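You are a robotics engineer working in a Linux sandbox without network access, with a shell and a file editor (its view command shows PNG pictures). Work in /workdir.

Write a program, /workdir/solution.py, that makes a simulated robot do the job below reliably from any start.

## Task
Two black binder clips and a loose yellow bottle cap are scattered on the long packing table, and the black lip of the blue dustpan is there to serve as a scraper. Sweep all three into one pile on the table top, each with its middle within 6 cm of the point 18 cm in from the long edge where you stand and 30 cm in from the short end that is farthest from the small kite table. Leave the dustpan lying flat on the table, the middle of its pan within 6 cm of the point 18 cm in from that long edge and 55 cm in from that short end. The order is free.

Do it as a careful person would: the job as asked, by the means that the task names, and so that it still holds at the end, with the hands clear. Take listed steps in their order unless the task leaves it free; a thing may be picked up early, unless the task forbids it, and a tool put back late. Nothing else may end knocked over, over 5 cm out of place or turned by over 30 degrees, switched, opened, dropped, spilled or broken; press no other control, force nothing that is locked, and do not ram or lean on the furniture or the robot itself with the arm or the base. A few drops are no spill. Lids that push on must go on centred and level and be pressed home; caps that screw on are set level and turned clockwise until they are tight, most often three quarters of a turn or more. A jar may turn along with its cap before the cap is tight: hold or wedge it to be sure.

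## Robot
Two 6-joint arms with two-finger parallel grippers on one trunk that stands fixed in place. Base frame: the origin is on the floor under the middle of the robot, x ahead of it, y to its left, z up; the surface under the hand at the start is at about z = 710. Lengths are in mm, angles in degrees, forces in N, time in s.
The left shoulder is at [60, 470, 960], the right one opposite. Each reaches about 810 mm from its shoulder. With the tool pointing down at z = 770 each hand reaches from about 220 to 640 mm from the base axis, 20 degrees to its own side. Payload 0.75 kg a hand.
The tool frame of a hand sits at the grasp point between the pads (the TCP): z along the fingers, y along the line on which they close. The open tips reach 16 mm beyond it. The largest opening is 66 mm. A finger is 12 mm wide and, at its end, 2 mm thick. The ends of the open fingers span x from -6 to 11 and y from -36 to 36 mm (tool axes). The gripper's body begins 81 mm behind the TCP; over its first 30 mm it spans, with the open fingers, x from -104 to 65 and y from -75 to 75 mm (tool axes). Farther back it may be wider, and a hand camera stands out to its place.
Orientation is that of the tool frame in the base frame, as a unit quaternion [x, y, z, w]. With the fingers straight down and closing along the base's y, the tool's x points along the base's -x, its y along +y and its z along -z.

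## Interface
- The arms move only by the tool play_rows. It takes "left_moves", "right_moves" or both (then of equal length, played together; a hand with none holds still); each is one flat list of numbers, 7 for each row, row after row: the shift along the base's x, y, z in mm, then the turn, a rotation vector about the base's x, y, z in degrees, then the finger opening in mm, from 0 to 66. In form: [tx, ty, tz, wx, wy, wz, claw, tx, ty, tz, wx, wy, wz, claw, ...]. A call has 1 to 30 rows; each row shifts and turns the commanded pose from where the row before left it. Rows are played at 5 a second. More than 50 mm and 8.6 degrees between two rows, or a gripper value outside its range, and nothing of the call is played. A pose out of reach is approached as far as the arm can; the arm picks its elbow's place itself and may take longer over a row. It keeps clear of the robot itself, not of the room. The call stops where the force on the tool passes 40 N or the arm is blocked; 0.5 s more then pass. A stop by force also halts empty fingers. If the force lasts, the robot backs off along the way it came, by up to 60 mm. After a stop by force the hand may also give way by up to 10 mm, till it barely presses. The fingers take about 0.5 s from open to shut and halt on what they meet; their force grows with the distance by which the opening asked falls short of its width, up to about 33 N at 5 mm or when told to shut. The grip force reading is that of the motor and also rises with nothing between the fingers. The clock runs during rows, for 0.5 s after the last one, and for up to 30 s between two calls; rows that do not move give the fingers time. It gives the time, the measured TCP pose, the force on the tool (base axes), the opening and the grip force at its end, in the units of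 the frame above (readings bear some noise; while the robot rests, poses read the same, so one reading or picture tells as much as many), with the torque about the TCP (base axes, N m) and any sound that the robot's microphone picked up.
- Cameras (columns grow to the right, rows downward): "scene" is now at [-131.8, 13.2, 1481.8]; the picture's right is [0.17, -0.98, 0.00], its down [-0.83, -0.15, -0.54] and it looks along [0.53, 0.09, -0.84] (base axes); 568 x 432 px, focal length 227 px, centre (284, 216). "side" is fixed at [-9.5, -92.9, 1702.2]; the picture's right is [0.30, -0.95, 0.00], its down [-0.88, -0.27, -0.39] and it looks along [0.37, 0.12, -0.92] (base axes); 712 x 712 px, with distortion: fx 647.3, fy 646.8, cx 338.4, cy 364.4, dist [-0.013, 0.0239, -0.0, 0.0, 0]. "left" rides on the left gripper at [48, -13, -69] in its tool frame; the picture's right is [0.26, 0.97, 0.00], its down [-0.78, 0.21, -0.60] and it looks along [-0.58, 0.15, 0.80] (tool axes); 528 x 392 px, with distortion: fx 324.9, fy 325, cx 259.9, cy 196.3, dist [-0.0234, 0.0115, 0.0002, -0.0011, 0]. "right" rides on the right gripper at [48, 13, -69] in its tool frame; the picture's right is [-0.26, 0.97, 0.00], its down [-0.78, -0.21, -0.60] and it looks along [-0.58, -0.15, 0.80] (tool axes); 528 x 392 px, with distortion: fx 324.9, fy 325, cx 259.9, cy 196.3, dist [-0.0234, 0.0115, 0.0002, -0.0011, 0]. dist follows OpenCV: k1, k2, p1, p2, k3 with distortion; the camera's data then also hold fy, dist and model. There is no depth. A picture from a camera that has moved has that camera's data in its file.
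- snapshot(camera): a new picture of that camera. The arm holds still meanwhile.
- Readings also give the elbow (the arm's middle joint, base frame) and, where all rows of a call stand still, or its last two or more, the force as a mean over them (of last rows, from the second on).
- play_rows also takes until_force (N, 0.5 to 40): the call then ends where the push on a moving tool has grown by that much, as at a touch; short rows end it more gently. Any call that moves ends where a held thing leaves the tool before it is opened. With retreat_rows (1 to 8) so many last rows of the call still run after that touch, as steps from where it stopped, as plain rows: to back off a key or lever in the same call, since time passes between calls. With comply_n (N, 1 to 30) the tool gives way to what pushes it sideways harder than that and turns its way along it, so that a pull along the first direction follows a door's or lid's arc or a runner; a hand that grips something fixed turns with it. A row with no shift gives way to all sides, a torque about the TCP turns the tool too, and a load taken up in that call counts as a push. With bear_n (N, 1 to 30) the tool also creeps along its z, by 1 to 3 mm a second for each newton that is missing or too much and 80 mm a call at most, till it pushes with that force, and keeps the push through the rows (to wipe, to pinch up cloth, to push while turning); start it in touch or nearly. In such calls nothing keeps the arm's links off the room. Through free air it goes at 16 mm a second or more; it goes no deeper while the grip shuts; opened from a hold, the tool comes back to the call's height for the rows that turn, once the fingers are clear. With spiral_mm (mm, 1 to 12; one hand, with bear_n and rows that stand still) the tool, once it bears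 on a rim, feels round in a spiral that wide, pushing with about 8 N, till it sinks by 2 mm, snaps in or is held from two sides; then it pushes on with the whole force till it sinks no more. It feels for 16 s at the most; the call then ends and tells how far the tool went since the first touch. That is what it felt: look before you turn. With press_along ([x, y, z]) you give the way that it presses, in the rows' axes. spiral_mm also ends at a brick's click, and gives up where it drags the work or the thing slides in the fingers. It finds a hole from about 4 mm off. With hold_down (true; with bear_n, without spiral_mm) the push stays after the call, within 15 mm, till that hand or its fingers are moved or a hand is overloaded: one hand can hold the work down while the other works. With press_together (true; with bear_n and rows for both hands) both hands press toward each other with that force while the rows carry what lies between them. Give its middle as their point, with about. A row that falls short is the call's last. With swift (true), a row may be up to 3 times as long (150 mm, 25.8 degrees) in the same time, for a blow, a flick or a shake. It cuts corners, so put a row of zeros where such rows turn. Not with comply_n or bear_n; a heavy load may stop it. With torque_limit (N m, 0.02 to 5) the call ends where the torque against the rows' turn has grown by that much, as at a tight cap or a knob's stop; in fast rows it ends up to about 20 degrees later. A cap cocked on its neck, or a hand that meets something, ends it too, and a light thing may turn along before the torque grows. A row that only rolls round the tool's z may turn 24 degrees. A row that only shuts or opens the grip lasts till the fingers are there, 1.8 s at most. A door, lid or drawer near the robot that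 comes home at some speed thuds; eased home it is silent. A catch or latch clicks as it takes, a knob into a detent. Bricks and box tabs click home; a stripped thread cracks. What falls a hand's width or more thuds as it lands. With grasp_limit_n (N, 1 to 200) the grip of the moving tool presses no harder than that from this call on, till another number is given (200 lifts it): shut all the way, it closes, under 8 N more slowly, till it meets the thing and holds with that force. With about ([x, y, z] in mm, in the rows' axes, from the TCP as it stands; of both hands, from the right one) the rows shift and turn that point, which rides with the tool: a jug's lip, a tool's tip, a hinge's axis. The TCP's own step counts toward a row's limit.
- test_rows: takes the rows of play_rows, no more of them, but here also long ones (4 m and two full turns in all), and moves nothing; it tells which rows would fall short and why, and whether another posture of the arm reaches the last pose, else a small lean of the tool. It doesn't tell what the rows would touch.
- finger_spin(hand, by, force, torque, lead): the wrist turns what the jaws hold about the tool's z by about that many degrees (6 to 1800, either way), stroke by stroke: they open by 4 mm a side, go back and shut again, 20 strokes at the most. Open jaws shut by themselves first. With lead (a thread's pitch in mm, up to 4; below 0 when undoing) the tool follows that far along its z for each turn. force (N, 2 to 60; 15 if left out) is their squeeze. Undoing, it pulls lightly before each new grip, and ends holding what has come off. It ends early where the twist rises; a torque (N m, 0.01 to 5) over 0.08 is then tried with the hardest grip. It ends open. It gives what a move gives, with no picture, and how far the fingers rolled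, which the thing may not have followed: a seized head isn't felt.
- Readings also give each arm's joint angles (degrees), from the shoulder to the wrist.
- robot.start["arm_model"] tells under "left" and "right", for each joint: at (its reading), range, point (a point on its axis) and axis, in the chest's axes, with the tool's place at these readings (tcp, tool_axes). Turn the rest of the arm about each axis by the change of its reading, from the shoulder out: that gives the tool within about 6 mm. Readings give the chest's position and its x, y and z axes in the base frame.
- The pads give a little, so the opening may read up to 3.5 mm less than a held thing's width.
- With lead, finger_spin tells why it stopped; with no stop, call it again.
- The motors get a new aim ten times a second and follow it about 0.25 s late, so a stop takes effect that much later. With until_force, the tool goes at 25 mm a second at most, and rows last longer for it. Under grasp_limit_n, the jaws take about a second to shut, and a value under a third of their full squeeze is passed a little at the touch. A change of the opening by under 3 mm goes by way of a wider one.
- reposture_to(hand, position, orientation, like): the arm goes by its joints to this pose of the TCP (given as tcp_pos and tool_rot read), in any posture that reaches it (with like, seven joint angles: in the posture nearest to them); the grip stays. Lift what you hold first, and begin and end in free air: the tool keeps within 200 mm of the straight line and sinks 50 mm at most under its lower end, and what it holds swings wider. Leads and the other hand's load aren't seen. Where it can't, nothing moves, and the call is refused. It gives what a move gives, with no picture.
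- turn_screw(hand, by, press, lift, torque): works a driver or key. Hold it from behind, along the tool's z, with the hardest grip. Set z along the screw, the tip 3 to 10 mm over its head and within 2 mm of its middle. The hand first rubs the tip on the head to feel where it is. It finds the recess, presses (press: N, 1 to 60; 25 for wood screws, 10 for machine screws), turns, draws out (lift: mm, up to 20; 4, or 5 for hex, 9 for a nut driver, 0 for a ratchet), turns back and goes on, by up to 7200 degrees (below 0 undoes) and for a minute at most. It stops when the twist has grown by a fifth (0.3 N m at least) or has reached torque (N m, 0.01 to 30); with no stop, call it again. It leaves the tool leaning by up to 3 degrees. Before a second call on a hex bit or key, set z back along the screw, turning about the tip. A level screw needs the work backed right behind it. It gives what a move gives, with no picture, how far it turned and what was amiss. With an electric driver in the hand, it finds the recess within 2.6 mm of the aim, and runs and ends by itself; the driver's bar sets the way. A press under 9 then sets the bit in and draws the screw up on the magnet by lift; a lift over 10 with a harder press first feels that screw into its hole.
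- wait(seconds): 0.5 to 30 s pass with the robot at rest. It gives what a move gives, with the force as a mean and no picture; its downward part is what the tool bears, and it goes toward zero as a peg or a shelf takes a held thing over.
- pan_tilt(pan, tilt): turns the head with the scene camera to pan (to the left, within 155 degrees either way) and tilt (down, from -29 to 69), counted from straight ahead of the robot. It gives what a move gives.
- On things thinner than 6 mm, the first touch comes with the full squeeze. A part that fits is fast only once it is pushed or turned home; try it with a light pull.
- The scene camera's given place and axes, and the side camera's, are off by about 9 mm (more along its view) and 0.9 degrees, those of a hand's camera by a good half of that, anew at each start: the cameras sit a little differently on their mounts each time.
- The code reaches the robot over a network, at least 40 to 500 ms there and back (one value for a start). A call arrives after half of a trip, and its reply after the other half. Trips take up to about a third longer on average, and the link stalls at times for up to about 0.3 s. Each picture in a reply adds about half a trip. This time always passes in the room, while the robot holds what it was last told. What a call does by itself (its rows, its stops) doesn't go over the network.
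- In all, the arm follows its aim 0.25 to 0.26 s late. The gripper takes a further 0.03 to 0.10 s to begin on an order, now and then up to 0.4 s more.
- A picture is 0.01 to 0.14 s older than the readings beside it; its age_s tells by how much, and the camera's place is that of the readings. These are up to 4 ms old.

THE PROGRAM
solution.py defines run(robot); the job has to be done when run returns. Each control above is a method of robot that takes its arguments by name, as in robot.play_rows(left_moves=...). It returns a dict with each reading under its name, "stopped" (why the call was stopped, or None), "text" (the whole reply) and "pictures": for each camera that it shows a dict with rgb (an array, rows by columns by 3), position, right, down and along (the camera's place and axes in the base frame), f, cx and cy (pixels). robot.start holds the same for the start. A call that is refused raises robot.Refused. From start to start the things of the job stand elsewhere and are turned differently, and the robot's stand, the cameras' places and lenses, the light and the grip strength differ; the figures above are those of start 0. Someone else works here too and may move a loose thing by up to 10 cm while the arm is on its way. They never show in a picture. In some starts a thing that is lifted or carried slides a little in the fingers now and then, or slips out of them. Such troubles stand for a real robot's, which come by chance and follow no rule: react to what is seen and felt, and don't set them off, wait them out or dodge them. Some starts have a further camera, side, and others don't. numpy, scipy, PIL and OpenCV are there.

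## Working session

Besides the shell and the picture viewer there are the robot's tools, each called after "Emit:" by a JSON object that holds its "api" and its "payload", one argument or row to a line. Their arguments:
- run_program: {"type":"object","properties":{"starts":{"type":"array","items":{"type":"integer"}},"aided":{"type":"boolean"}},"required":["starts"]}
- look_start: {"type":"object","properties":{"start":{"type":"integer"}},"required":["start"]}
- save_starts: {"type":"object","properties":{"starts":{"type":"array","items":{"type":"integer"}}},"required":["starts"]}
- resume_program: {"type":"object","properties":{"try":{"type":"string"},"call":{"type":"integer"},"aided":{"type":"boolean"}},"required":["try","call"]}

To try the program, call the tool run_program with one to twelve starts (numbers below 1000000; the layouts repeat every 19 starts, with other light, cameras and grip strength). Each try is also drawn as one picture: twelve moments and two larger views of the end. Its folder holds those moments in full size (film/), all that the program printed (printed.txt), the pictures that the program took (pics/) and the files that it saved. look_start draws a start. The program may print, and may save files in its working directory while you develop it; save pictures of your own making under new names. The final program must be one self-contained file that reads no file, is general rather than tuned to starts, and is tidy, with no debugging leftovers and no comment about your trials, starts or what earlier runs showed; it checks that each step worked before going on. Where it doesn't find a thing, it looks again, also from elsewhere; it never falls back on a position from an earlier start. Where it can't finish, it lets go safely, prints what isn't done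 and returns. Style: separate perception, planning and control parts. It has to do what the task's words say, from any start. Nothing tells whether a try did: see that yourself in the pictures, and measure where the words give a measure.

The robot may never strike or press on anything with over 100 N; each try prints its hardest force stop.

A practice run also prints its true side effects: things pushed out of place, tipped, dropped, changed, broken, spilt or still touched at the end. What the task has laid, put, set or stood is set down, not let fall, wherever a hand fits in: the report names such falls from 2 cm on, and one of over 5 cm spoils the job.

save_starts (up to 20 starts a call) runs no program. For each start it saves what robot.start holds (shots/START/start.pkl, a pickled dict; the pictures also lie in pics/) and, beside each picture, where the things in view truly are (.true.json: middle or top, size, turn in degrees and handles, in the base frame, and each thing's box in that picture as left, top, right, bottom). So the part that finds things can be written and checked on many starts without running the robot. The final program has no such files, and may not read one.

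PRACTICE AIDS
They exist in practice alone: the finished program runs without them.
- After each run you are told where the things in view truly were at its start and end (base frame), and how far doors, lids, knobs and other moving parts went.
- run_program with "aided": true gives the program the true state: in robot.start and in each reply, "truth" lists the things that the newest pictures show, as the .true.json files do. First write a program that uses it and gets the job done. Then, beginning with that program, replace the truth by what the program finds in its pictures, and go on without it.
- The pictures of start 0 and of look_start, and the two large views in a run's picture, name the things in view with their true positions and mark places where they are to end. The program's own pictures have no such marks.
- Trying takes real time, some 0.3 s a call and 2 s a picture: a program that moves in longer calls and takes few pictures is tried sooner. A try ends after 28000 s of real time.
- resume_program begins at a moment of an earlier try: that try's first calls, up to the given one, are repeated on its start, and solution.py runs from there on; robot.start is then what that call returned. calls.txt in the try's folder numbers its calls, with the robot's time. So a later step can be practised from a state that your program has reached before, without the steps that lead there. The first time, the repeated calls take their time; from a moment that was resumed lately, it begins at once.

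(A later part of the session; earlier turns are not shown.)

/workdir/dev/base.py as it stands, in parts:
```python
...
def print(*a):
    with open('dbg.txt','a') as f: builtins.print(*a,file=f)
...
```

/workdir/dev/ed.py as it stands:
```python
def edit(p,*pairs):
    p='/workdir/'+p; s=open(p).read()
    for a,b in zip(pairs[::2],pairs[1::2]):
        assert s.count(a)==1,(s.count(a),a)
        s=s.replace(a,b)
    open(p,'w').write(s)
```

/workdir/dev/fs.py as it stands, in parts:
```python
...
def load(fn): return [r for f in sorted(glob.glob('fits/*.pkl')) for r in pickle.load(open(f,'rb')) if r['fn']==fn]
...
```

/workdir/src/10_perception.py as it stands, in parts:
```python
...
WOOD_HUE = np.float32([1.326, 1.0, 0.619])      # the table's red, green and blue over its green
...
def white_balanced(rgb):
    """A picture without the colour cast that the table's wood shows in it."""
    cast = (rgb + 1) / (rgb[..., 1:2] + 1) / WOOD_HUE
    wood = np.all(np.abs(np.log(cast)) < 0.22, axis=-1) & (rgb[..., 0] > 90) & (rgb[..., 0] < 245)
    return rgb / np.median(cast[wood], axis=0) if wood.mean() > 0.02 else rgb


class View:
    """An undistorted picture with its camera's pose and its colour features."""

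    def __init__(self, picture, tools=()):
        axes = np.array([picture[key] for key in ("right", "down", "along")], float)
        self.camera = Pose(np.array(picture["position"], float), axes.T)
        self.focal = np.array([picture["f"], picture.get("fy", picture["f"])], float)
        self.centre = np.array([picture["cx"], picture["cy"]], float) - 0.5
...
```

```bash
cd /workdir && cat src/20_planning.py | head -330
```

```text
# =============================================================================
# Planning
# =============================================================================

# The hinge angle is the pan's pitch plus the tool's lean away from the lip.
HANGING = 40.0          # usual hinge angle at which the handle rests against the hand
WIDEST_HINGE = 54.0     # the same once the handle has crept in the fingers
PRESS = 3.5             # the hinge is closed this much on landing and again along a stroke
BANK = 5.5              # tilted sideways by this much, the lip scrapes with one end only
CLEARANCE = 32.0        # at this height the lip passes over the things
RUN_UP = 18.0           # the lip lands this far clear of a thing
BACK_OFF = 22.0         # the lip leaves the things by this much before it is lifted
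ABOVE_GRIP = 80.0       # the open hand's height over the handle
MAX_REACH = 586.0       # from the shoulder to the wrist
PLATE_GAP = 10.0

# A thing's place is its visible middle; a clip's wires reach out to one side of that.
THING_HEIGHT = 12.0
THING_REACH = {"cap": 17.0, "clip": 40.0}
# How far from its middle and how high up the pan meets it, and the share of the
# lip's sideways motion that it follows.
CONTACT = {"cap": (21.0, 12.0), "clip": (13.0, 6.0)}
FOLLOWING = {"cap": 0.3, "clip": 0.7}
# How far short of the pile's point it is left (as the first there, and beside
# others), and how far off it may end.
STOP_SHORT = {"cap": (18.0, 24.0), "clip": (14.0, 20.0)}
IN_PILE = {"cap": 46.0, "clip": 35.0}
LEEWAY = 3.0            # a second look at a thing that has not moved may differ by this much
PAN_IN_PLACE, PAN_FLAT = 42.0, 2.5

# Plans are rated in points; one is worth about a millimetre of the way to the pile.
EXTRA_STROKE, DEAD_END, GOOD_ENOUGH, WORST_SCORE = 50.0, 60.0, 70.0, -200.0

HAND_POINTS = np.array([*itertools.product((-104, -45, 10, 68), (-75, 0, 75), (-81, -125)),  # body
                        *itertools.product((35, 68), (-30, 30), (-58,)),                # camera
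                        *itertools.product((0,), (-55, 55), (-50,))])                   # fingers
PAN_POINTS = np.array(
    [(-x, side * PAN_HALF_WIDTH, top * min(PAN_HEIGHT, 0.28 * x))
     for x in (0, 16, 32, 48, 64, 80, 100, 130, 170, PAN_DEPTH)
     for side in (-1, 1) for top in (0, 1)]
    + [(-x, 0, z) for x in (260, 290, 315, PAN_LENGTH) for z in (35, 62)])
TRAY_POINTS = np.array(list(itertools.product(
    np.linspace(-PAN_DEPTH, 0, 6), np.linspace(-PAN_HALF_WIDTH, PAN_HALF_WIDTH, 7), [0])))


@dataclass
class World:
    """What is known of the table and the things on it."""
    table: Table
    clutter: np.ndarray
    litter: list

    @property
    def pile(self):
        return self.table.place(*PILE_PLACE)

    @property
    def pan_goal(self):
        return self.table.place(*PAN_PLACE)

    def in_pile(self, thing, leeway=0.0):
        return length(thing.xy - self.pile) <= IN_PILE[thing.kind] + leeway

    def strays(self):
        return [thing for thing in self.litter if not self.in_pile(thing, LEEWAY)]

    def stop_short(self, thing):
        crowded = any(self.in_pile(other, 15.0) for other in self.litter if other is not thing)
        return STOP_SHORT[thing.kind][crowded]

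    def after(self, stroke):
        return replace(self, litter=[replace(t, xy=stroke.meeting(t)[0]) for t in self.litter])

    def all_found(self):
        return len(self.litter) == len(LITTER)

    def pan_in_place(self, pan):
        flat = pan.rot[2, 2] > np.cos(np.radians(PAN_FLAT))
        return flat and length(pan.point(PAN_MIDDLE)[:2] - self.pan_goal) < PAN_IN_PLACE

    def clutter_at(self, xy):
        cells = np.round((xy - MAP_ORIGIN) / MAP_CELL).astype(int)
        cells = np.clip(cells, 0, np.array(self.clutter.shape) - 1)
        return self.clutter[cells[..., 0], cells[..., 1]]


def combinations(*choices):
    """One flat array for each list of choices, together running through them all."""
    return [a.ravel().astype(float) for a in np.meshgrid(*choices, indexing="ij")]


def lack(value, wanted):
    return np.maximum(wanted - value, 0.0)


# -------------------------------------------------------------------- arms ---

def tool_holding(pan, hinge):
    return Pose(pan.point(GRIP), pan.rot @ turn("y", -hinge) @ TOOL_DOWN)


def pan_held_by(tool, hinge):
    rot = tool.rot @ TOOL_DOWN @ turn("y", hinge)
    return Pose(tool.pos - rot @ GRIP, rot)


def over(grasp, distance):
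    """A pose from which the open fingers go to a grasp astride the handle.

    They go in lengthwise, but straight down where they lean over the pan's rear wall.
    """
    back, fingers = grasp.rot[..., 0], grasp.rot[..., 2]
    away = fingers * fingers[..., 2:] + back * np.maximum(back[..., 2:], 0.0)
    return Pose(grasp.pos + distance * away / length(away)[..., None], grasp.rot)


def hover(pitch, hinge):
    """A lip height from which the pan may swing fully open and still clear the things.

    The more the handle has crept in the fingers, the farther it may yet swing.
    """
    swing = 2 + lack(hinge, WIDEST_HINGE) + 2 * lack(HANGING + 5, hinge)
    steepest = np.minimum(pitch + swing, 80.0)
    return CLEARANCE + ((turn("y", steepest) - turn("y", pitch)) @ GRIP)[..., 2]


def lookout(hand, x, y, z=1045.0, inward=16.0):
    """A tool pose whose camera looks down and inward along the table's near strip."""
    side = SIDE[hand]
    rot = turn("y", inward) @ turn("z", -105.0 * side) @ turn("y", 5.0) @ TOOL_DOWN
    return Pose(np.array([x, side * y, z]), rot)


PARKED = {hand: lookout(hand, 385.0, 410.0) for hand in HANDS}
LOOKOUTS = [(330.0, 230.0), (470.0, 260.0)]
LOW_LOOKOUT = (500.0, 380.0, 930.0, 22.0)       # it sees in under the plate


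@dataclass
class Posture:
    """Where an arm's elbow and wrist are, and its joint angles from the shoulder out."""
    elbow: np.ndarray
    wrist: np.ndarray
    swing: np.ndarray
    rise: np.ndarray
    stretch: np.ndarray
    roll: np.ndarray
    bend: np.ndarray
    twist: np.ndarray


def posture(hand, tool):
    wrist = tool.point([0, 0, -WRIST_TO_TCP])
    arm = wrist - SHOULDER[hand]
    span = np.clip(length(arm), 50.0, UPPER_ARM + FOREARM - 0.1)
    rise = np.arctan2(arm[..., 2], length(arm[..., :2])) + np.arccos(
        (UPPER_ARM ** 2 + span ** 2 - FOREARM ** 2) / (2 * UPPER_ARM * span))
    outward = heading(bearing(arm))
    elbow = SHOULDER[hand] + UPPER_ARM * at_height(outward * np.cos(rise)[..., None], np.sin(rise))
    forearm = (wrist - elbow) / length(wrist - elbow)[..., None]
    sideways = at_height(heading(bearing(arm) + 90), 0.0)
    fingers = tool.rot[..., 2]
    roll = np.arctan2((fingers * sideways).sum(-1), (fingers * np.cross(sideways, forearm)).sum(-1))
    local = (forearm[..., None, :] @ tool.rot)[..., 0, :]
    bend = np.arccos(np.clip(local[..., 2], -1, 1))
    twist = np.arctan2(-local[..., 1], -local[..., 0])
    stretch = np.arccos((forearm * (SHOULDER[hand] - elbow)).sum(-1) / UPPER_ARM)
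    return Posture(elbow, wrist, bearing(arm), *np.degrees([rise, stretch, roll, bend, twist]))


def trunk_gap(points):
    """The least distance of points from the plate, its legs and the arms' bases."""
    x, y, z = np.moveaxis(points, -1, 0)
    ahead, off_level = x - PLATE_FRONT, np.maximum(PLATE_BOTTOM - z, z - PLATE_TOP)
    plate = np.where((ahead > 0) & (off_level > 0), np.hypot(ahead, off_level),
                     np.maximum(ahead, off_level))
    posts = np.where((np.abs(y) > 330) | (z < PLATE_BOTTOM), x - 110.0, np.inf)
    return np.minimum(plate, posts).min(-1)


def hands_gap(tool, other_tool):
    return length(tool.point([0, 0, -100]) - other_tool.point([0, 0, -100])) - 260.0


def slack(hand, tool, pan=None):
    """Roughly how many mm tool poses stay from every limit; below 0 they are not allowed."""
    arm = posture(hand, tool)
    span = arm.wrist - SHOULDER[hand]
    limits = [MAX_REACH - length(span), length(span[..., :2]) - 150,
              3 * (70 - np.abs(arm.roll)), 3 * (166 - np.abs(arm.twist)),
              3 * (arm.bend - 12), 3 * (121 - arm.bend),
              trunk_gap(tool.points(HAND_POINTS)) - PLATE_GAP,
              hands_gap(tool, PARKED[OTHER[hand]])]
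    if pan is not None:
        limits.append(trunk_gap(pan.points(PAN_POINTS)) - PLATE_GAP)
    return np.min(limits, axis=0)


def wound_yaw(hand, tool):
    """The tool's yaw, counted within the wrist's range."""
    arm = posture(hand, tool)
    near = arm.swing + arm.twist
    return near + wrap(tool.yaw - near)


def between(hand, start, end, step, turn_step):
    """Tool poses from just after start to end, turning the way that the wrist can."""
    yaws = wound_yaw(hand, start), wound_yaw(hand, end)
    tilt = turn("z", -yaws[0]) @ start.rot
    change = to_rotvec(turn("z", -yaws[1]) @ end.rot @ tilt.T)
    count = int(max(length(end.pos - start.pos) / step,
                    length(change + (yaws[1] - yaws[0]) * UP) / turn_step)) + 1
    share = np.arange(1, count + 1) / count
    tilts = from_rotvec(np.outer(share, change)) @ tilt
    return Pose(start.pos + np.outer(share, end.pos - start.pos),
                turn("z", np.interp(share, [0, 1], yaws)) @ tilts)


def plan_carry(hand, start, end, hinge):
    """Waypoints that take the hanging pan from one tool pose to another, or None."""
    def slack_at(tools):
        return np.min(slack(hand, tools, pan_held_by(tools, hinge)))

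    def slack_along(way):
        return min(slack_at(between(hand, a, b, 30, 10)) for a, b in zip([start] + way, way))

    hubs = [np.array([x, SIDE[hand] * y]) for x in range(330, 481, 50) for y in range(40, 311, 90)]
    hubs.sort(key=lambda hub: length(hub - start.pos[:2]) + length(hub - end.pos[:2]))
    ways = [[end]] + [[Pose(at_height(hub, p.pos[2]), p.rot) for p in (start, end)] + [end]
                      for hub in hubs]
    for wanted in (15.0, 0.0):
        for way in ways:
            if slack_along(way) >= min(wanted, slack_at(start), slack_at(end)) - 3:
                return way
    return None


def hiding(hand, tool, pan, eye, places):
    """How deep (mm) the arm and the pan reach into the lines of sight to places."""
    arm = posture(hand, tool)
    links = [arm.elbow + share * (end - arm.elbow) for end in (arm.wrist, SHOULDER[hand])
             for share in np.linspace(0, 1, 5)]
    balls = [(np.stack(links, axis=-2), 65.0), (tool.points(HAND_POINTS), 40.0),
             (pan.points(np.vstack([TRAY_POINTS, PAN_POINTS])), 50.0)]
    depth = np.zeros(tool.pos.shape[:-1])
    for xy in places:
        sight = at_height(xy, LITTER_Z) - eye
        sight /= length(sight)
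        depth += np.max([lack(length(np.cross(centres - eye, sight)).min(-1), radius)
                         for centres, radius in balls], axis=0)
    return depth


def plan_stand_aside(world, hand, tool, hinge, eye, places):
    """Waypoints to a near pose in which the hanging pan hides none of the places."""
    if hiding(hand, tool, pan_held_by(tool, hinge), eye, places) == 0:
        return []
    x, y, yaw, pitch = combinations(range(280, 561, 40), SIDE[hand] * np.arange(-80, 481, 40),
                                    tool.yaw + np.arange(-120, 121, 30), (30, 45))
    hanging = tool_holding(pan_pose(np.c_[x, y], yaw, pitch, hover(pitch, hinge)), hinge)
    tools = Pose(np.c_[x, y, hanging.pos[:, 2]], hanging.rot)
    pans = pan_held_by(tools, hinge)
    cost = (length(tools.pos - tool.pos)
            + 2.5 * np.abs(wound_yaw(hand, tools) - wound_yaw(hand, tool))
            + 25 * hiding(hand, tools, pans, eye, places)
            + 8 * lack(world.table.inset(pans.point([-150, 0, 0])[:, :2]), 90))
    cost[slack(hand, tools, pans) < 15] = np.inf
    ways = (plan_carry(hand, tool, tools[i], hinge) for i in np.argsort(cost)[:8])
    return next((way for way in ways if way), [])


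# ----------------------------------------------------------------- strokes ---

SKEWS = (0, -11, 11, -21, 21)               # between the lip's front and its course
OFFSETS = (0, -35, 35, -60, 60, -80, 80)    # of the lip's middle from the thing
PITCHES = (31, 39, 47, 55)


@dataclass
class Stroke(Batch):
    """One straight pass of the lip over the table."""
    start: np.ndarray
    course: np.ndarray  # the way that the lip moves
    front: np.ndarray   # the way that its leading side faces
    travel: np.ndarray
    drawn: np.ndarray   # 1 if the hand goes ahead of the lip, 0 if it pushes it
    pitch: np.ndarray
    bank: np.ndarray    # above 0, the left end of the leading side is up
    score: np.ndarray

    def lip_at(self, travel):
        return self.start + np.asarray(travel)[..., None] * heading(self.course)

    def landing_points(self, sideways):
        return self.start[..., None, :] + heading(self.front + 90)[..., None, :] * sideways[:, None]

    def gap_at(self, sideways):
        """The lip's height over the table at places along it."""
        slope = np.radians(self.bank)[..., None]
        return PAN_HALF_WIDTH * np.abs(slope) + sideways * slope

    @property
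    def overhang(self):
        """The pan's underside meets a thing this much sooner than the lip's edge."""
        return THING_HEIGHT / np.tan(np.radians(self.pitch))

    def lead(self, thing):
        """How far ahead of the lip's edge a thing is driven along."""
        radius, height = CONTACT[thing.kind]
        return radius + self.drawn * self.overhang * height / THING_HEIGHT

    def stages(self, hinge):
        """Pairs of tool and pan poses: 3 to land, 3 to sweep, 3 to back off and lift."""
        # Near the plate, the lip comes down from farther out and passes under it.
        nearest = self.landing_points(np.array([-1, 1]) * PAN_HALF_WIDTH)[..., 0].min(-1)
        above = self.start + np.multiply.outer(lack(nearest, PLATE_FRONT + 45), [1, 0])
        pressed, clear = hinge - 2 * PRESS, self.lip_at(self.travel - BACK_OFF)
        # A drawn lip would swing on into the things if lifted before the hinge is open.
        lifted = np.where(self.drawn > 0, max(hinge, HANGING), pressed)
        yaw, bank = self.front + 180 * self.drawn, self.bank * (1 - 2 * self.drawn)
        stages = []
        for lip, lift, angle, if_stuck in (
                (above, hover(self.pitch, hinge), hinge, hinge),
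                ((above + self.start) / 2, CLEARANCE, hinge, hinge),
                (self.start, 0.0, hinge, hinge),
                (self.start, 0.0, hinge - PRESS, hinge - PRESS),
                (self.lip_at(self.travel / 2), 0.0, hinge - 1.5 * PRESS, hinge - 1.5 * PRESS),
                (self.lip_at(self.travel), 0.0, pressed, pressed),
                (clear, 0.0, pressed, pressed),
                (clear, 0.0, lifted, pressed),
```

```bash
cd /workdir && cat src/20_planning.py | tail -n +331; cat dev/judge.py; cat dev/stress.py
```

```text
                (clear, hover(self.pitch, lifted), lifted, pressed)):
            tool = tool_holding(pan_pose(lip, yaw, self.pitch, lift, bank), angle)
            stages.append((tool, pan_held_by(tool, if_stuck)))
        return stages

    def relation(self, xy, travel=0.0):
        """How far a place lies ahead of the lip, and how far to the left of its middle."""
        away = xy - self.lip_at(travel)
        return (away * heading(self.front)).sum(-1), (away * heading(self.front + 90)).sum(-1)

    def meeting(self, thing):
        """Where a thing ends up, and whether the lip may instead lose it on the way."""
        ahead, _ = self.relation(thing.xy)
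        forward, leftward = np.moveaxis(heading(self.course - self.front), -1, 0)
        free_run = (ahead - self.lead(thing)) / forward
        _, met_at = self.relation(thing.xy, free_run)
        shove = lack(free_run, self.travel) * ((ahead > 0) & (np.abs(met_at) < PAN_HALF_WIDTH + 28))
        slip = (1 - FOLLOWING[thing.kind]) * shove * leftward
        way = shove[..., None] * heading(self.course) - slip[..., None] * heading(self.front + 90)
        contact = np.stack([met_at, met_at - slip], axis=-1)
        grazed = (np.abs(contact) > PAN_HALF_WIDTH - 30) | (self.gap_at(contact) > 7.5)
        return thing.xy + way, grazed.any(-1)


def work_left(world, thing, xy):
    """A cost for a thing lying at xy: one more stroke unless it is well inside the pile."""
    distance = length(xy - world.pile)
    outside = np.clip((distance - IN_PILE[thing.kind] + 10) / 10, 0, 1)
    awkward = lack(xy[..., 0], PLATE_FRONT + 95) + lack(world.table.inset(xy), 90)
    hemmed_in = np.mean([world.clutter_at(xy + radius * heading(angle)) > 0
                         for radius in (30, 60) for angle in range(0, 360, 45)], axis=0)
    return 0.6 * distance + 90 * outside + 2 * awkward + 80 * hemmed_in


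def candidate_strokes(target, aims, distance):
    """Strokes that move a thing by a distance in one of some directions."""
    aim, skew, offset, banked, pitch, drawn = combinations(
        aims, SKEWS, OFFSETS, (0, 1), PITCHES, (0, 1))
    front = aim + FOLLOWING[target.kind] * skew
    forward = heading(skew)[:, 0]
    effort = 0.004 * offset ** 2 + 0.06 * (pitch - 44 + 5 * drawn) ** 2 + np.abs(skew) + 15 * banked
    strokes = Stroke(target.xy + heading(front + 90) * offset[:, None], front - skew, front,
                     distance * heading(front - aim)[:, 0] / forward,
                     drawn, pitch, BANK * banked * np.sign(offset), -effort)
    run_up = THING_REACH[target.kind] + RUN_UP + drawn * strokes.overhang
    strokes.start = strokes.lip_at(-run_up / forward)
    strokes.travel += (run_up - strokes.lead(target)) / forward
    return strokes[~strokes.meeting(target)[1] & ((banked == 0) | (offset != 0))]


def litter_score(world, strokes, thing):
    """What strokes gain or spoil for one thing; -inf where they must not be made."""
    ahead, sideways = strokes.relation(thing.xy)
    under_pan = (ahead > 0) == (strokes.drawn > 0)
    landing = np.hypot(lack(under_pan * strokes.overhang, np.abs(ahead)),
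                       lack(PAN_HALF_WIDTH, np.abs(sideways)))
    farthest, grazed = strokes.meeting(thing)
    after = np.where(grazed[:, None], thing.xy, farthest)
    score = (work_left(world, thing, thing.xy) - work_left(world, thing, after)
             - 4 * lack(landing, THING_REACH[thing.kind] + 12)
             - grazed * np.minimum(length(farthest - thing.xy), 40))
    allowed = ((landing > 25)
               & (world.table.inset(farthest) >= min(70, world.table.inset(thing.xy) - 5))
               & (farthest[:, 0] >= min(PLATE_FRONT + 75, thing.xy[0] - 5)))
    return np.where(allowed, score, -np.inf)


def clutter_score(world, strokes):
    """Penalties for how far strokes may shift the middles of other things.

    A lip that runs into a flat thing shoves it along; one that lands on it takes it
    less far. Pushed across its end, a long thing turns more than it shifts.
    """
    sideways = np.r_[-140, np.linspace(-125, 125, 17), 140]
    chance = (np.where(np.abs(sideways) < 130, 1.0, 0.35)
              * np.interp(strokes.gap_at(sideways), [4, 10], [1.0, 0.1]))
    progress = np.linspace(0, 1, 12)
    way = (strokes.lip_at(strokes.travel) - strokes.start)[:, None] * progress[:, None]
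    met = world.clutter_at(strokes.landing_points(sideways)[:, None] + way[:, :, None])
    score = np.zeros(len(met))
    for number in np.flatnonzero(np.bincount(met.ravel())[1:]) + 1:
        touch = ((met == number) * chance[:, None]).max(2)
        share = (touch * (1.05 - progress)).max(1) * np.where(touch[:, 0] == 1, 0.6, 1.0)
        points = MAP_XY[world.clutter == number]
        lengthwise = bearing(points.mean(0) - points[np.argmin(length(points - world.pile))])
        shift = share * strokes.travel * length(heading(strokes.course - lengthwise) * [1.0, 0.4])
        score -= 3 * shift
    return score


def edge_score(world, strokes):
    """Penalties for a pan that lands beyond the table's edge."""
    lip = strokes.landing_points(np.linspace(-PAN_HALF_WIDTH, PAN_HALF_WIDTH, 17))
    overboard = (world.table.inset(lip) < 8).mean(1)
    weight = strokes.start - 100 * heading(strokes.front + 180 * strokes.drawn)
    score = -25 * overboard - 0.3 * lack(world.table.inset(weight), 30)
    return np.where((overboard < 0.6) | (strokes.drawn > 0), score, -np.inf)


def rated(world, strokes, target, made):
    """The strokes that may be made, with their scores; repeating an earlier one rates lower."""
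    for thing in world.litter:
        gain = litter_score(world, strokes, thing)
        strokes.score += gain if thing is target else np.minimum(gain, 0.2 * gain)
    strokes.score += clutter_score(world, strokes) + edge_score(world, strokes)
    for earlier in made:
        strokes.score -= 25 * ((strokes.drawn == earlier.drawn)
                               & (np.abs(wrap(strokes.front - earlier.front)) < 25)
                               & (length(strokes.start - earlier.start) < 80))
    return strokes[strokes.score > WORST_SCORE]


def best_in_reach(strokes, hand, hinge):
    """The best of the rated strokes that a hand can make, or None."""
    best, order = None, np.argsort(-strokes.score)
    for first in range(0, len(order), 300):
        some = strokes[order[first:first + 300]]
        if best is not None and best.score >= some.score[0]:
            break
        room = np.min([slack(hand, *stage) for stage in some.stages(hinge)], axis=0)
        some.score = np.where(room >= 0, some.score - lack(room, 20), -np.inf)
        if some.score.max() > (-np.inf if best is None else best.score):
            best = some[np.argmax(some.score)]
    return best


@dataclass
class StrokePlanner:
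    """Chooses strokes for one hand, leaving to the other what it does better by `loyalty`."""
    hand: str
    hinge: float
    loyalty: float
    made: list

    def best_of(self, world, target, aims, distance):
        """The best (worth, hand, stroke) of each hand that can move a thing so."""
        strokes = rated(world, candidate_strokes(target, aims, distance), target, self.made)
        for hand in HANDS:
            own = hand == self.hand
            if stroke := best_in_reach(strokes, hand, self.hinge if own else HANGING):
                yield stroke.score - (0.0 if own else self.loyalty), hand, stroke

    def direct(self, world, index):
        thing = world.litter[index]
        way = world.pile - thing.xy
        aims = bearing(way) + np.array([0, -1, 1]) * np.degrees(np.arctan2(16, length(way)))
        return self.best_of(world, thing, aims, length(way) - world.stop_short(thing))

    def detours(self, world, index):
        """First strokes to places from which a second one does better."""
        thing = world.litter[index]
        way = world.pile - thing.xy
        for veer, distance in itertools.product(range(-80, 81, 20), (45, 90, 150)):
            if length(way - distance * heading(bearing(way) + veer)) > length(way) + 30:
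                continue
            for worth, hand, stroke in self.best_of(world, thing, [bearing(way) + veer], distance):
                rest = [option[0] for option in self.direct(world.after(stroke), index)]
                yield worth - EXTRA_STROKE + max(rest + [-DEAD_END]), hand, stroke

    def next_stroke(self, world):
        best_worth, best = WORST_SCORE, None
        for index, thing in enumerate(world.litter):
            if world.in_pile(thing):
                continue
            options = list(self.direct(world, index))
            good = work_left(world, thing, thing.xy) - GOOD_ENOUGH
            if all(worth < good for worth, *_ in options):
                options += self.detours(world, index)
            for worth, hand, stroke in sorted(options, key=lambda option: option[0])[-1:]:
                if hand == self.hand and worth > best_worth:
                    best_worth, best = worth, stroke
        return best


# ------------------------------------------------- picking up, laying down ---

@dataclass
class Rest(Batch):
    """Where the pan lies, and how a hand gets it up from there or down to there."""
    lip: np.ndarray
    yaw: np.ndarray
    lean: np.ndarray
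    slide: np.ndarray   # away from the plate, before the pan's rear comes up

    def stages(self, hinge):
        """Pairs of tool and pan poses, from lying flat to hanging."""
        out = self.lip + np.multiply.outer(self.slide, [1.0, 0.0])
        steep = np.clip(hinge - self.lean, 10.0, 40.0)
        stages = []
        for lip, pitch, lift, angle in (
                (self.lip, 0.0, 0.0, self.lean),
                (out, 1.5, 0.0, self.lean + 1.5),
                (out, 6.0, 0.0, self.lean + 6),
                (out, (6 + steep) / 2, 0.0, (self.lean + 6 + hinge) / 2),
                (out, steep, 0.0, hinge),
                (out, steep, hover(steep, hinge), hinge)):
            pan = pan_pose(lip, self.yaw, pitch, lift)
            stages.append((tool_holding(pan, angle), pan))
        return stages

    def slack(self, hand, hinge):
        (grasp, flat), *stages = self.stages(hinge)
        return np.min([slack(hand, grasp), slack(hand, over(grasp, ABOVE_GRIP)),
                       2 * trunk_gap(flat.points(PAN_POINTS)), 10 * (hinge + 3 - self.lean)]
                      + [slack(hand, *stage) for stage in stages], axis=0)

    def effort(self):
        return 0.03 * (self.lean - 8) ** 2 + 0.15 * self.slide

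    def litter_gap(self, litter):
        """The least distance between the tray and the things, all along the slide."""
        gap = np.full(np.shape(self.yaw), np.inf)
        for thing, share in itertools.product(litter, (0, 0.5, 1)):
            away = thing.xy - self.lip - np.multiply.outer(self.slide, [share, 0])
            along = np.abs((away * heading(self.yaw)).sum(-1) + PAN_DEPTH / 2)
            beside = np.abs((away * heading(self.yaw + 90)).sum(-1))
            distance = np.hypot(lack(PAN_DEPTH / 2, along), lack(PAN_HALF_WIDTH, beside))
            gap = np.minimum(gap, distance - THING_REACH[thing.kind])
        return gap


LEANS = (-16, -8, 0, 8, 16, 24)
SLIDES = (0, 35, 70, 120)


def plan_rests(world, hand, hinge, lips, yaws):
    """For each flat pose of the pan, a hand's best Rest and its cost (inf if there is none)."""
    index, lean, slide = combinations(range(len(yaws)), LEANS, SLIDES)
    rests = Rest(lips[index.astype(int)], yaws[index.astype(int)], lean, slide)
    room = rests.slack(hand, hinge)
    cost = rests.effort() + 1.5 * lack(room, 25) + 2 * lack(rests.litter_gap(world.litter), 15)
    cost = np.where(room >= 0, cost, np.inf).reshape(len(yaws), -1)
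    return rests[np.arange(len(yaws)) * cost.shape[1] + cost.argmin(1)], cost.min(1)


def plan_pick_up(world, hand, pan):
    rests, cost = plan_rests(world, hand, HANGING, pan.pos[None, :2], np.array([pan.yaw]))
    return rests[0] if np.isfinite(cost[0]) else None


def plan_pull_out(world, hand, pan):
    """For a pan that cannot be lifted where it lies: a grasp and where to slide it; or None."""
    dx, dy, spin = combinations(range(0, 161, 40), (-60, 0, 60), (-25, 0, 25))
    yaws = pan.yaw + spin
    lips = pan.point(GRIP)[:2] + np.c_[dx, dy] - GRIP[0] * heading(yaws)
    _, place_cost = plan_rests(world, hand, HANGING, lips, yaws)
    place_cost += np.hypot(dx, dy) + 3 * np.abs(spin)
    lean, roll, flip = combinations(range(-20, 21, 10), range(-40, 41, 10), (0, 180))
    holds = turn("x", roll) @ turn("y", -lean) @ turn("z", flip) @ TOOL_DOWN
    grasps, ends = (Pose(np.tile(pose.point(GRIP), (len(holds), 1)), pose.rot @ holds)
                    for pose in (pan, pan_pose(lips, yaws)[np.argmin(place_cost)]))
    room = np.min([slack(hand, tool) for tool in (over(grasps, ABOVE_GRIP), grasps, ends)], axis=0)
    cost = np.where(room >= 0, np.hypot(lean, roll) + flip + 2 * lack(room, 15), np.inf)
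    best = np.argmin(cost)
    return (grasps[best], ends[best]) if np.isfinite(cost[best] + place_cost.min()) else None


def plan_lay_down(world, hand, hinge, taker=None):
    """Where to lay the pan: at its goal, or near it for a hand to take again; or None."""
    offsets = [range(-64, 161, 32), range(-160, 449, 32)] if taker else [range(-24, 25, 12)] * 2
    dx, dy, yaws = combinations(*offsets, range(-180, 180, 15))
    lips = world.pan_goal + np.c_[dx, dy] - PAN_MIDDLE[0] * heading(yaws)
    pans = pan_pose(lips, yaws)
    trays = pans.points(TRAY_POINTS)[..., :2]
    inset = world.table.inset(trays).min(1)
    gap = Rest(lips, yaws, 0 * yaws, 0 * yaws).litter_gap(world.litter)
    cost = (np.hypot(dx, dy) * (1.2 if taker is None else 0.1) + lack(inset, 25)
            + 600 * (world.clutter_at(trays) > 0).mean(1))
    for thing in world.litter:
        cost += 0.4 * lack(length(pans.point([-300, 0, 0])[:, :2] - thing.xy), 90)
    free = np.flatnonzero((inset > 0) & (gap > 8))
    if not len(free):
        return None
    rests, own_cost = plan_rests(world, hand, hinge, lips[free], yaws[free])
    cost = cost[free] + own_cost
    if taker is not None:
        cost += plan_rests(world, taker, HANGING, lips[free], yaws[free])[1]
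    return rests[np.argmin(cost)] if np.isfinite(cost.min()) else None


# lines: start tx ty  c1x c1y c2x c2y lx ly px py yaw
import sys,numpy as np
for l in sys.stdin:
    v=list(map(float,l.split()))
    if not v: continue
    pile=np.array([v[1]+50,v[2]+450]); goal=pile-[0,250]; T=np.reshape(v[3:9],(3,2)); a=np.radians(v[11]); u=np.array([np.cos(a),np.sin(a)])
    print(int(v[0]),np.round(np.linalg.norm(T-pile,axis=1)),'pan',[round(float(np.linalg.norm(np.array(v[9:11])+k*u-goal))) for k in (42,53,64)],'box centre',round(float(np.linalg.norm(np.array(v[9:11])-goal))))
from rp import *
from data import XE,YE
import glob,os
from multiprocessing import Pool
V={'plain':{}, 'dark':dict(level=135),'bright':dict(level=250),'blue':dict(cast=.15),'red':dict(cast=-.15),'green':dict(g=.06),'magenta':dict(g=-.06),'blur':dict(blur=.9),'grain':dict(noise=5)}
def woodlevel(rgb):
    r,g,b=rgb.astype(float).transpose(2,0,1); w=((r-b)/(r+b+20)>.2)&(abs((g-r)/(g+r+20)+.13)<.08)&(r>90); return np.median(rgb[w],0)
def alter(p,level=None,cast=None,g=0,blur=0,noise=0):
    a=p['rgb'].astype(np.float32); w=woodlevel(p['rgb'])
    if level: a*=level/w[0]
    if cast: a*=np.exp([-cast,0,cast])/(w/w[1]/WOOD_HUE)
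    a*=np.exp([0,g,0])
    if blur: a=cv2.GaussianBlur(a,(0,0),blur)
    a+=np.random.default_rng(0).normal(0,noise,a.shape)
    return dict(p,rgb=np.clip(a,0,255).astype(np.uint8))
def one(a):
    run,name=a; s=int(run.split('start')[1])%19; v=View(alter(pic(run,'005_scene'),**V[name])); v=v.seen_from(calibrate_head(v)); tb=find_short_end(v)
    if tb is None: return run,name,'no end'
    L=find_litter(v,tb); r=register(View(alter(pic(run,'006_left'),**V[name])),tb,L,False); pan=find_pan(v); T=Table(np.array([XE[s],YE[s]]),0.)
    return run,name,(len(L),None if r is None else round(float(length(r[1].place(180,300)-T.place(180,300)))),None if pan is None else pan.point(GRIP).round(),None if pan is None else int((find_clutter(v,T,L,pan)[:260]>0).sum()))
if __name__=='__main__':
    allr=[d[8:] for d in sorted(glob.glob('../runs/0[12]*_start*')) if os.path.exists(d+'/pics/006_left.png') and int(d[8:11])>=16]
    for n in('005_scene','006_left'):
        W=np.array([woodlevel(pic(r,n)['rgb']) for r in allr]); print(n,np.percentile(W[:,0],[0,5,50,95,100]),W[:,0].std(),'green sd',np.log(W[:,1]/np.sqrt(W[:,0]*W[:,2])).std())
    runs=allr[-24:]
    with Pool(2) as P: R={(r,n):o for r,n,o in P.map(one,[(r,n) for r in runs for n in V])}
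    for r in runs:
        b=R[r,'plain']
        for n in V:
            o=R[r,n]
            if isinstance(o,str) or o[0]!=b[0] or (o[1] is None)!=(b[1] is None) or (o[1] or 0)>8 or o[2] is None or length(o[2]-b[2])>5 or not .6<o[3]/b[3]<1.5: print(r,n,o,'plain',b)
```

```bash
cd /workdir/dev && cp -r ../src src_v8 && cat ed.py && python3 - <<'E'
from ed import edit
edit('src/10_perception.py','''    """A picture without the colour cast that the table's wood shows in it."""
    cast = (rgb + 1) / (rgb[..., 1:2] + 1) / WOOD_HUE
    wood = np.all(np.abs(np.log(cast)) < 0.22, axis=-1) & (rgb[..., 0] > 90) & (rgb[..., 0] < 245)
    return rgb / np.median(cast[wood], axis=0) if wood.mean() > 0.02 else rgb
''','''    """A picture without the colour cast that the table's wood shows in it.

    Overexposed wood gets its red back, or it would look as yellow as the cap.
    """
    hue = (rgb + 1) / (rgb[..., 1:2] + 1) / WOOD_HUE
    burnt = rgb[..., 0] >= 245
    wood = np.all(np.abs(np.log(hue)) < 0.22, axis=-1) & (rgb[..., 0] > 90) & ~burnt
    cast = np.median(hue[wood], axis=0) if wood.mean() > 0.02 else np.ones(3, np.float32)
    rgb = rgb / cast
    burnt &= np.abs(np.log(hue[..., 2] / cast[2])) < 0.12
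    rgb[burnt, 0] = np.maximum(rgb[burnt, 0], WOOD_HUE[0] * rgb[burnt, 1])
    return rgb
''')
E
./build.sh; time python3 stress.py 2>&1 | tail -30
```

```text
def edit(p,*pairs):
    p='/workdir/'+p; s=open(p).read()
    for a,b in zip(pairs[::2],pairs[1::2]):
        assert s.count(a)==1,(s.count(a),a)
        s=s.replace(a,b)
    open(p,'w').write(s)
005_scene [141.   163.55 190.   221.45 237.  ] 17.766947695134974 green sd 0.012404633798761566
006_left [129.   160.1  183.   216.45 240.  ] 18.664805295460532 green sd 0.012548940541563126
028_start760003 red (3, 2, array([ 327., -168.,  751.]), 15697) plain (3, 3, array([ 328., -169.,  751.]), 6646)
real	2m48.275s
user	5m20.330s
sys	0m7.570s
```

```bash
cd /workdir/dev && (time python3 reg.py new 2>&1 | tail -8); (time python3 tl.py 2>&1 | tail -15); cd .. ; awk 'length>100' solution.py; python3 -m pyflakes solution.py 2>&1 | head
```

```text
('020_start5704', 38, array([ 367.21, -267.96,  -89.29]), 0.9562988187868351, array([-1.93, -1.64, -4.04]), 0.8537036575326398) 
     (array([ 367.21, -267.96,  -89.29]), 0.9562976401889001, array([-1.93, -1.64, -4.04]), 0.8537036398312193)
('023_start9511', 50, array([ 461.29, -259.07,  -61.49]), 0.921328017196617, array([-5.5 , -4.53,  0.03]), 0.9198196390516588) 
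     (array([ 461.29, -259.07,  -61.49]), 0.921328017196617, array([-4.68, -5.61, -2.96]), 0.9251721345482625)
('024_start190008', 48, array([ 433.76, -272.14,  -76.55]), 0.9598807071509219, None, 0.7001359892467859) 
     (array([ 433.76, -272.14,  -76.55]), 0.9598807071509219, array([-3.76,  3.41, -0.14]), 0.9153572409674405)
('027_start570017', 48, array([ 347.98, -254.96,  -90.93]), 0.9752187703737838, array([-1.17,  0.27,  2.06]), 0.8590255039526912) 
     (array([ 347.98, -254.96,  -90.93]), 0.9752187703737838, array([-1.17,  0.27,  2.06]), 0.8590255039526912)
hits 1033 false 0 miss 22
python3.13: No module named pyflakes
real	4m0.084s
user	7m51.184s
sys	0m2.664s

real	0m21.001s
user	0m36.164s
sys	0m4.577s
```

```bash
cd /workdir/dev && cat reg.py | tail -20; python3 - <<'E'
import pickle
R=pickle.load(open('reg_new.pkl','rb'))
print(len(R), sum(r[2] is None for r in R), sum(r[4] is None for r in R))
E
cd ..; python3 - <<'E'
import ast,re
s=open('solution.py').read(); t=ast.parse(s)
names=set()
for n in ast.walk(t):
    if isinstance(n,(ast.FunctionDef,ast.ClassDef)): names.add(n.name)
for n in t.body:
    if isinstance(n,ast.Assign):
        for x in ast.walk(n.targets[0]):
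            if isinstance(x,ast.Name): names.add(x.id)
for n in sorted(names):
    if len(re.findall(r'\b'+n+r'\b',s))<2: print('unused',n)
E
cmp solution.py dev/sol.py && echo plain
```

```text
    try:
        v=M.View(clear); v=v.seen_from(M.calibrate_head(v)); pan=M.find_pan(v); s0=max(shares); shares.clear()
        if pan is None: return run,n,None,s0,None,0
        mask=np.all([M.View(q).black for q in pics],0)
        t=M.tool_over_pan(M.calibrate_hand(M.View(pics[-1]),tool,mask),tool,pan)
        return run,n,np.r_[pan.pos[:2],pan.yaw],s0,None if t is None else t.pos-tool.pos,max(shares)
    finally: M.match_outline=mo
if __name__=='__main__':
    np.set_printoptions(suppress=True,precision=2)
    with Pool(2) as P:
        if not os.path.exists('reg.pkl'):
            S=sum(P.map(grab,sorted(d for d in glob.glob('../runs/0*') if os.path.exists(d+'/log.pkl') and int(d[8:11])>=16)),[])
            S+=list(extra('028_start760011',760011,'007',['010','013','018','021']))+list(extra('028_start760009',760009,'007',['013']))
            pickle.dump(S,open('reg.pkl','wb'))
        R=P.map(one,pickle.load(open('reg.pkl','rb')),4)
    pickle.dump(R,open('reg_%s.pkl'%sys.argv[1],'wb'))
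    print(len(R),'pan share',np.percentile([r[3] for r in R],[0,1,5,50]),'over share',np.percentile([r[5] for r in R],[0,1,5,50]),'none',sum(r[4] is None for r in R))
    if sys.argv[1]!='old':
        for a,b in zip(pickle.load(open('reg_old.pkl','rb')),R):
            if a[4] is None or b[4] is None or length(a[4]-b[4])>2.5 or b[5]<0.88 or length(a[2][:2]-b[2][:2])>1.5: print(a,'\n    ',b[2:])
285 0 0
unused __getitem__
plain
```

Emit:
{"api": "run_program", "payload": {
  "starts": [760012,760013,760014,760015,760016,760017,760018,950000,950001,950002,950003,950004]
}}

```text
start 760012: the program ran to its end; ended at 167 s after 79 calls; force stops 0; side effects: none; picture: runs/030_start760012/film.png
truly, at the start (base frame, mm): binder clip middle [403.0, 292.0, 718.0], turned 21.0 degrees; packing table front top [350.0, -310.0, 710.0], turned -90.0 degrees; binder clip middle [550.0, -76.0, 718.0], turned -99.0 degrees; lid middle [320.0, 30.0, 717.0], turned -90.0 degrees; dustpan middle [314.0, -385.0, 742.0], turned 91.0 degrees
truly, at the end (base frame, mm): binder clip middle [407.0, 179.0, 718.0], turned 54.0 degrees; packing table front top [350.0, -310.0, 710.0], turned -90.0 degrees; binder clip middle [437.0, 130.0, 718.0], turned -83.0 degrees; lid middle [379.0, 131.0, 717.0], turned -88.0 degrees; dustpan middle [387.0, -68.0, 742.0], turned -61.0 degrees
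The clips and the cap are in the pile, and the dustpan lies at its place.

start 760013: the program ran to its end; ended at 209 s after 105 calls; force stops 0; side effects: none; picture: runs/030_start760013/film.png
truly, at the start (base frame, mm): binder clip middle [328.0, 354.0, 718.0], turned -65.0 degrees; packing table front top [350.0, -310.0, 710.0], turned -90.0 degrees; binder clip middle [520.0, 10.0, 718.0], turned 152.0 degrees; lid middle [320.0, 30.0, 717.0], turned -90.0 degrees; dustpan middle [328.0, -326.0, 742.0], turned 89.0 degrees
truly, at the end (base frame, mm): binder clip middle [394.0, 160.0, 718.0], turned -31.0 degrees; packing table front top [350.0, -310.0, 710.0], turned -90.0 degrees; binder clip middle [413.0, 121.0, 718.0], turned 160.0 degrees; lid middle [383.0, 118.0, 717.0], turned -84.0 degrees; dustpan middle [383.0, -67.0, 742.0], turned -60.0 degrees
Trying again: the dustpan is not where it was seen
The clips and the cap are in the pile, and the dustpan lies at its place.

start 760014: the program ran to its end; ended at 203 s after 93 calls; force stops 0; side effects: none; picture: runs/030_start760014/film.png
truly, at the start (base frame, mm): binder clip middle [291.0, 272.0, 718.0], turned -4.0 degrees; packing table front top [350.0, -410.0, 710.0], turned -90.0 degrees; binder clip middle [538.0, -103.0, 718.0], turned 72.0 degrees; lid middle [320.0, -70.0, 717.0], turned -90.0 degrees; dustpan middle [402.0, -348.0, 742.0], turned 2.0 degrees
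truly, at the end (base frame, mm): binder clip middle [406.0, 67.0, 718.0], turned 72.0 degrees; packing table front top [350.0, -410.0, 710.0], turned -90.0 degrees; binder clip middle [417.0, 36.0, 718.0], turned 60.0 degrees; lid middle [393.0, 23.0, 717.0], turned -89.0 degrees; dustpan middle [378.0, -143.0, 742.0], turned -62.0 degrees
The clips and the cap are in the pile, and the dustpan lies at its place.

start 760015: the program ran to its end; ended at 148 s after 80 calls; force stops 0; side effects: none; picture: runs/030_start760015/film.png
truly, at the start (base frame, mm): binder clip middle [320.0, 249.0, 718.0], turned -121.0 degrees; packing table front top [400.0, -260.0, 710.0], turned -90.0 degrees; binder clip middle [544.0, 106.0, 718.0], turned 41.0 degrees; lid middle [370.0, 80.0, 717.0], turned -90.0 degrees; dustpan middle [439.0, -210.0, 742.0], turned 1.0 degrees
truly, at the end (base frame, mm): binder clip middle [472.0, 213.0, 718.0], turned -94.0 degrees; packing table front top [400.0, -260.0, 710.0], turned -90.0 degrees; binder clip middle [454.0, 180.0, 718.0], turned 48.0 degrees; lid middle [431.0, 170.0, 717.0], turned -96.0 degrees; dustpan middle [425.0, -14.0, 742.0], turned -61.0 degrees
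The clips and the cap are in the pile, and the dustpan lies at its place.

start 760016: the program ran to its end; ended at 208 s after 105 calls; force stops 0; side effects: none; picture: runs/030_start760016/film.png
truly, at the start (base frame, mm): binder clip middle [252.0, 314.0, 718.0], turned 153.0 degrees; packing table front top [300.0, -360.0, 710.0], turned -90.0 degrees; binder clip middle [494.0, 98.0, 718.0], turned 104.0 degrees; lid middle [270.0, -20.0, 717.0], turned -90.0 degrees; dustpan middle [309.0, -394.0, 742.0], turned 90.0 degrees
truly, at the end (base frame, mm): binder clip middle [354.0, 55.0, 718.0], turned 175.0 degrees; packing table front top [300.0, -360.0, 710.0], turned -90.0 degrees; binder clip middle [356.0, 104.0, 718.0], turned 68.0 degrees; lid middle [325.0, 53.0, 717.0], turned -111.0 degrees; dustpan middle [354.0, -107.0, 742.0], turned -74.0 degrees
The clips and the cap are in the pile, and the dustpan lies at its place.

start 760017: the program ran to its end; ended at 205 s after 126 calls; force stops 0; side effects: none; picture: runs/030_start760017/film.png
truly, at the start (base frame, mm): binder clip middle [335.0, 320.0, 718.0], turned 134.0 degrees; packing table front top [250.0, -310.0, 710.0], turned -90.0 degrees; binder clip middle [403.0, 6.0, 718.0], turned -74.0 degrees; lid middle [220.0, 30.0, 717.0], turned -90.0 degrees; dustpan middle [310.0, -318.0, 742.0], turned 90.0 degrees
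truly, at the end (base frame, mm): binder clip middle [286.0, 165.0, 718.0], turned 119.0 degrees; packing table front top [250.0, -310.0, 710.0], turned -90.0 degrees; binder clip middle [321.0, 115.0, 718.0], turned -121.0 degrees; lid middle [282.0, 132.0, 717.0], turned -82.0 degrees; dustpan middle [326.0, -55.0, 742.0], turned -103.0 degrees
Trying again: the dustpan is not where it was seen
The clips and the cap are in the pile, and the dustpan lies at its place.

start 760018: the program ran to its end; ended at 185 s after 93 calls; force stops 0; side effects: none; picture: runs/030_start760018/film.png
truly, at the start (base frame, mm): binder clip middle [287.0, 258.0, 718.0], turned 78.0 degrees; packing table front top [350.0, -310.0, 710.0], turned -90.0 degrees; binder clip middle [515.0, 29.0, 718.0], turned -5.0 degrees; lid middle [320.0, 30.0, 717.0], turned -90.0 degrees; dustpan middle [403.0, -266.0, 742.0], turned -177.0 degrees
truly, at the end (base frame, mm): binder clip middle [369.0, 165.0, 718.0], turned 98.0 degrees; packing table front top [350.0, -310.0, 710.0], turned -90.0 degrees; binder clip middle [404.0, 148.0, 718.0], turned -4.0 degrees; lid middle [362.0, 139.0, 717.0], turned -87.0 degrees; dustpan middle [391.0, -48.0, 742.0], turned -61.0 degrees
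The clips and the cap are in the pile, and the dustpan lies at its place.

start 950000: the program ran to its end; ended at 137 s after 81 calls; force stops 0; side effects: none; picture: runs/030_start950000/film.png
truly, at the start (base frame, mm): binder clip middle [359.0, 332.0, 718.0], turned 10.0 degrees; packing table front top [350.0, -310.0, 710.0], turned -90.0 degrees; binder clip middle [484.0, 26.0, 718.0], turned 141.0 degrees; lid middle [320.0, 30.0, 717.0], turned -90.0 degrees; dustpan middle [370.0, -261.0, 742.0], turned 4.0 degrees
truly, at the end (base frame, mm): binder clip middle [382.0, 169.0, 718.0], turned -13.0 degrees; packing table front top [350.0, -310.0, 710.0], turned -90.0 degrees; binder clip middle [418.0, 120.0, 718.0], turned 155.0 degrees; lid middle [385.0, 120.0, 717.0], turned -99.0 degrees; dustpan middle [386.0, -70.0, 742.0], turned -62.0 degrees
The clips and the cap are in the pile, and the dustpan lies at its place.

start 950001: the program ran to its end; ended at 245 s after 130 calls; force stops 0; side effects: none; picture: runs/030_start950001/film.png
truly, at the start (base frame, mm): binder clip middle [241.0, 77.0, 718.0], turned -7.0 degrees; packing table front top [300.0, -410.0, 710.0], turned -90.0 degrees; binder clip middle [473.0, -76.0, 718.0], turned -42.0 degrees; lid middle [270.0, -70.0, 717.0], turned -90.0 degrees; dustpan middle [405.0, -322.0, 742.0], turned -88.0 degrees
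truly, at the end (base frame, mm): binder clip middle [343.0, 69.0, 718.0], turned 18.0 degrees; packing table front top [300.0, -410.0, 710.0], turned -90.0 degrees; binder clip middle [396.0, 44.0, 718.0], turned -80.0 degrees; lid middle [354.0, 8.0, 717.0], turned -98.0 degrees; dustpan middle [344.0, -153.0, 742.0], turned -75.0 degrees
Trying again: the right arm stopped: stopped in row 13 (right hand): the held thing left the tool; the commanded pose is now the measured one
Trying again: the right arm stopped: stopped in row 9 (right hand): the held thing left the tool; the commanded pose is now the measured one
The clips and the cap are in the pile, and the dustpan lies at its place.

start 950002: the program ran to its end; ended at 141 s after 80 calls; force stops 0; side effects: none; picture: runs/030_start950002/film.png
truly, at the start (base frame, mm): binder clip middle [337.0, 146.0, 718.0], turned 130.0 degrees; packing table front top [350.0, -410.0, 710.0], turned -90.0 degrees; binder clip middle [545.0, -66.0, 718.0], turned -131.0 degrees; lid middle [320.0, -70.0, 717.0], turned -90.0 degrees; dustpan middle [316.0, -332.0, 742.0], turned 86.0 degrees
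truly, at the end (base frame, mm): binder clip middle [365.0, 40.0, 718.0], turned 112.0 degrees; packing table front top [350.0, -410.0, 710.0], turned -90.0 degrees; binder clip middle [424.0, 50.0, 718.0], turned -109.0 degrees; lid middle [397.0, 19.0, 717.0], turned -88.0 degrees; dustpan middle [390.0, -147.0, 742.0], turned -61.0 degrees
The clips and the cap are in the pile, and the dustpan lies at its place.

start 950003: the program ran to its end; ended at 212 s after 90 calls; force stops 0; side effects: none; picture: runs/030_start950003/film.png
truly, at the start (base frame, mm): binder clip middle [442.0, 338.0, 718.0], turned 169.0 degrees; packing table front top [350.0, -310.0, 710.0], turned -90.0 degrees; binder clip middle [524.0, -85.0, 718.0], turned 110.0 degrees; lid middle [320.0, 30.0, 717.0], turned -90.0 degrees; dustpan middle [333.0, -236.0, 742.0], turned -86.0 degrees
truly, at the end (base frame, mm): binder clip middle [401.0, 151.0, 718.0], turned 168.0 degrees; packing table front top [350.0, -310.0, 710.0], turned -90.0 degrees; binder clip middle [418.0, 122.0, 718.0], turned 156.0 degrees; lid middle [373.0, 125.0, 717.0], turned -92.0 degrees; dustpan middle [387.0, -70.0, 742.0], turned -61.0 degrees
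The clips and the cap are in the pile, and the dustpan lies at its place.

start 950004: the program ran to its end; ended at 549 s after 292 calls; force stops 0; side effects: sleeve was pushed out of place; picture: runs/030_start950004/film.png
truly, at the start (base frame, mm): binder clip middle [417.0, 196.0, 718.0], turned 90.0 degrees; packing table front top [300.0, -360.0, 710.0], turned -90.0 degrees; binder clip middle [478.0, -105.0, 718.0], turned 163.0 degrees; lid middle [270.0, -20.0, 717.0], turned -90.0 degrees; dustpan middle [322.0, -336.0, 742.0], turned -179.0 degrees
truly, at the end (base frame, mm): binder clip middle [359.0, 93.0, 718.0], turned 77.0 degrees; packing table front top [300.0, -360.0, 710.0], turned -90.0 degrees; binder clip middle [334.0, 84.0, 718.0], turned -103.0 degrees; lid middle [348.0, 130.0, 717.0], turned -119.0 degrees; dustpan middle [351.0, -109.0, 742.0], turned -75.0 degrees
The clips and the cap are in the pile, and the dustpan lies at its place.
```

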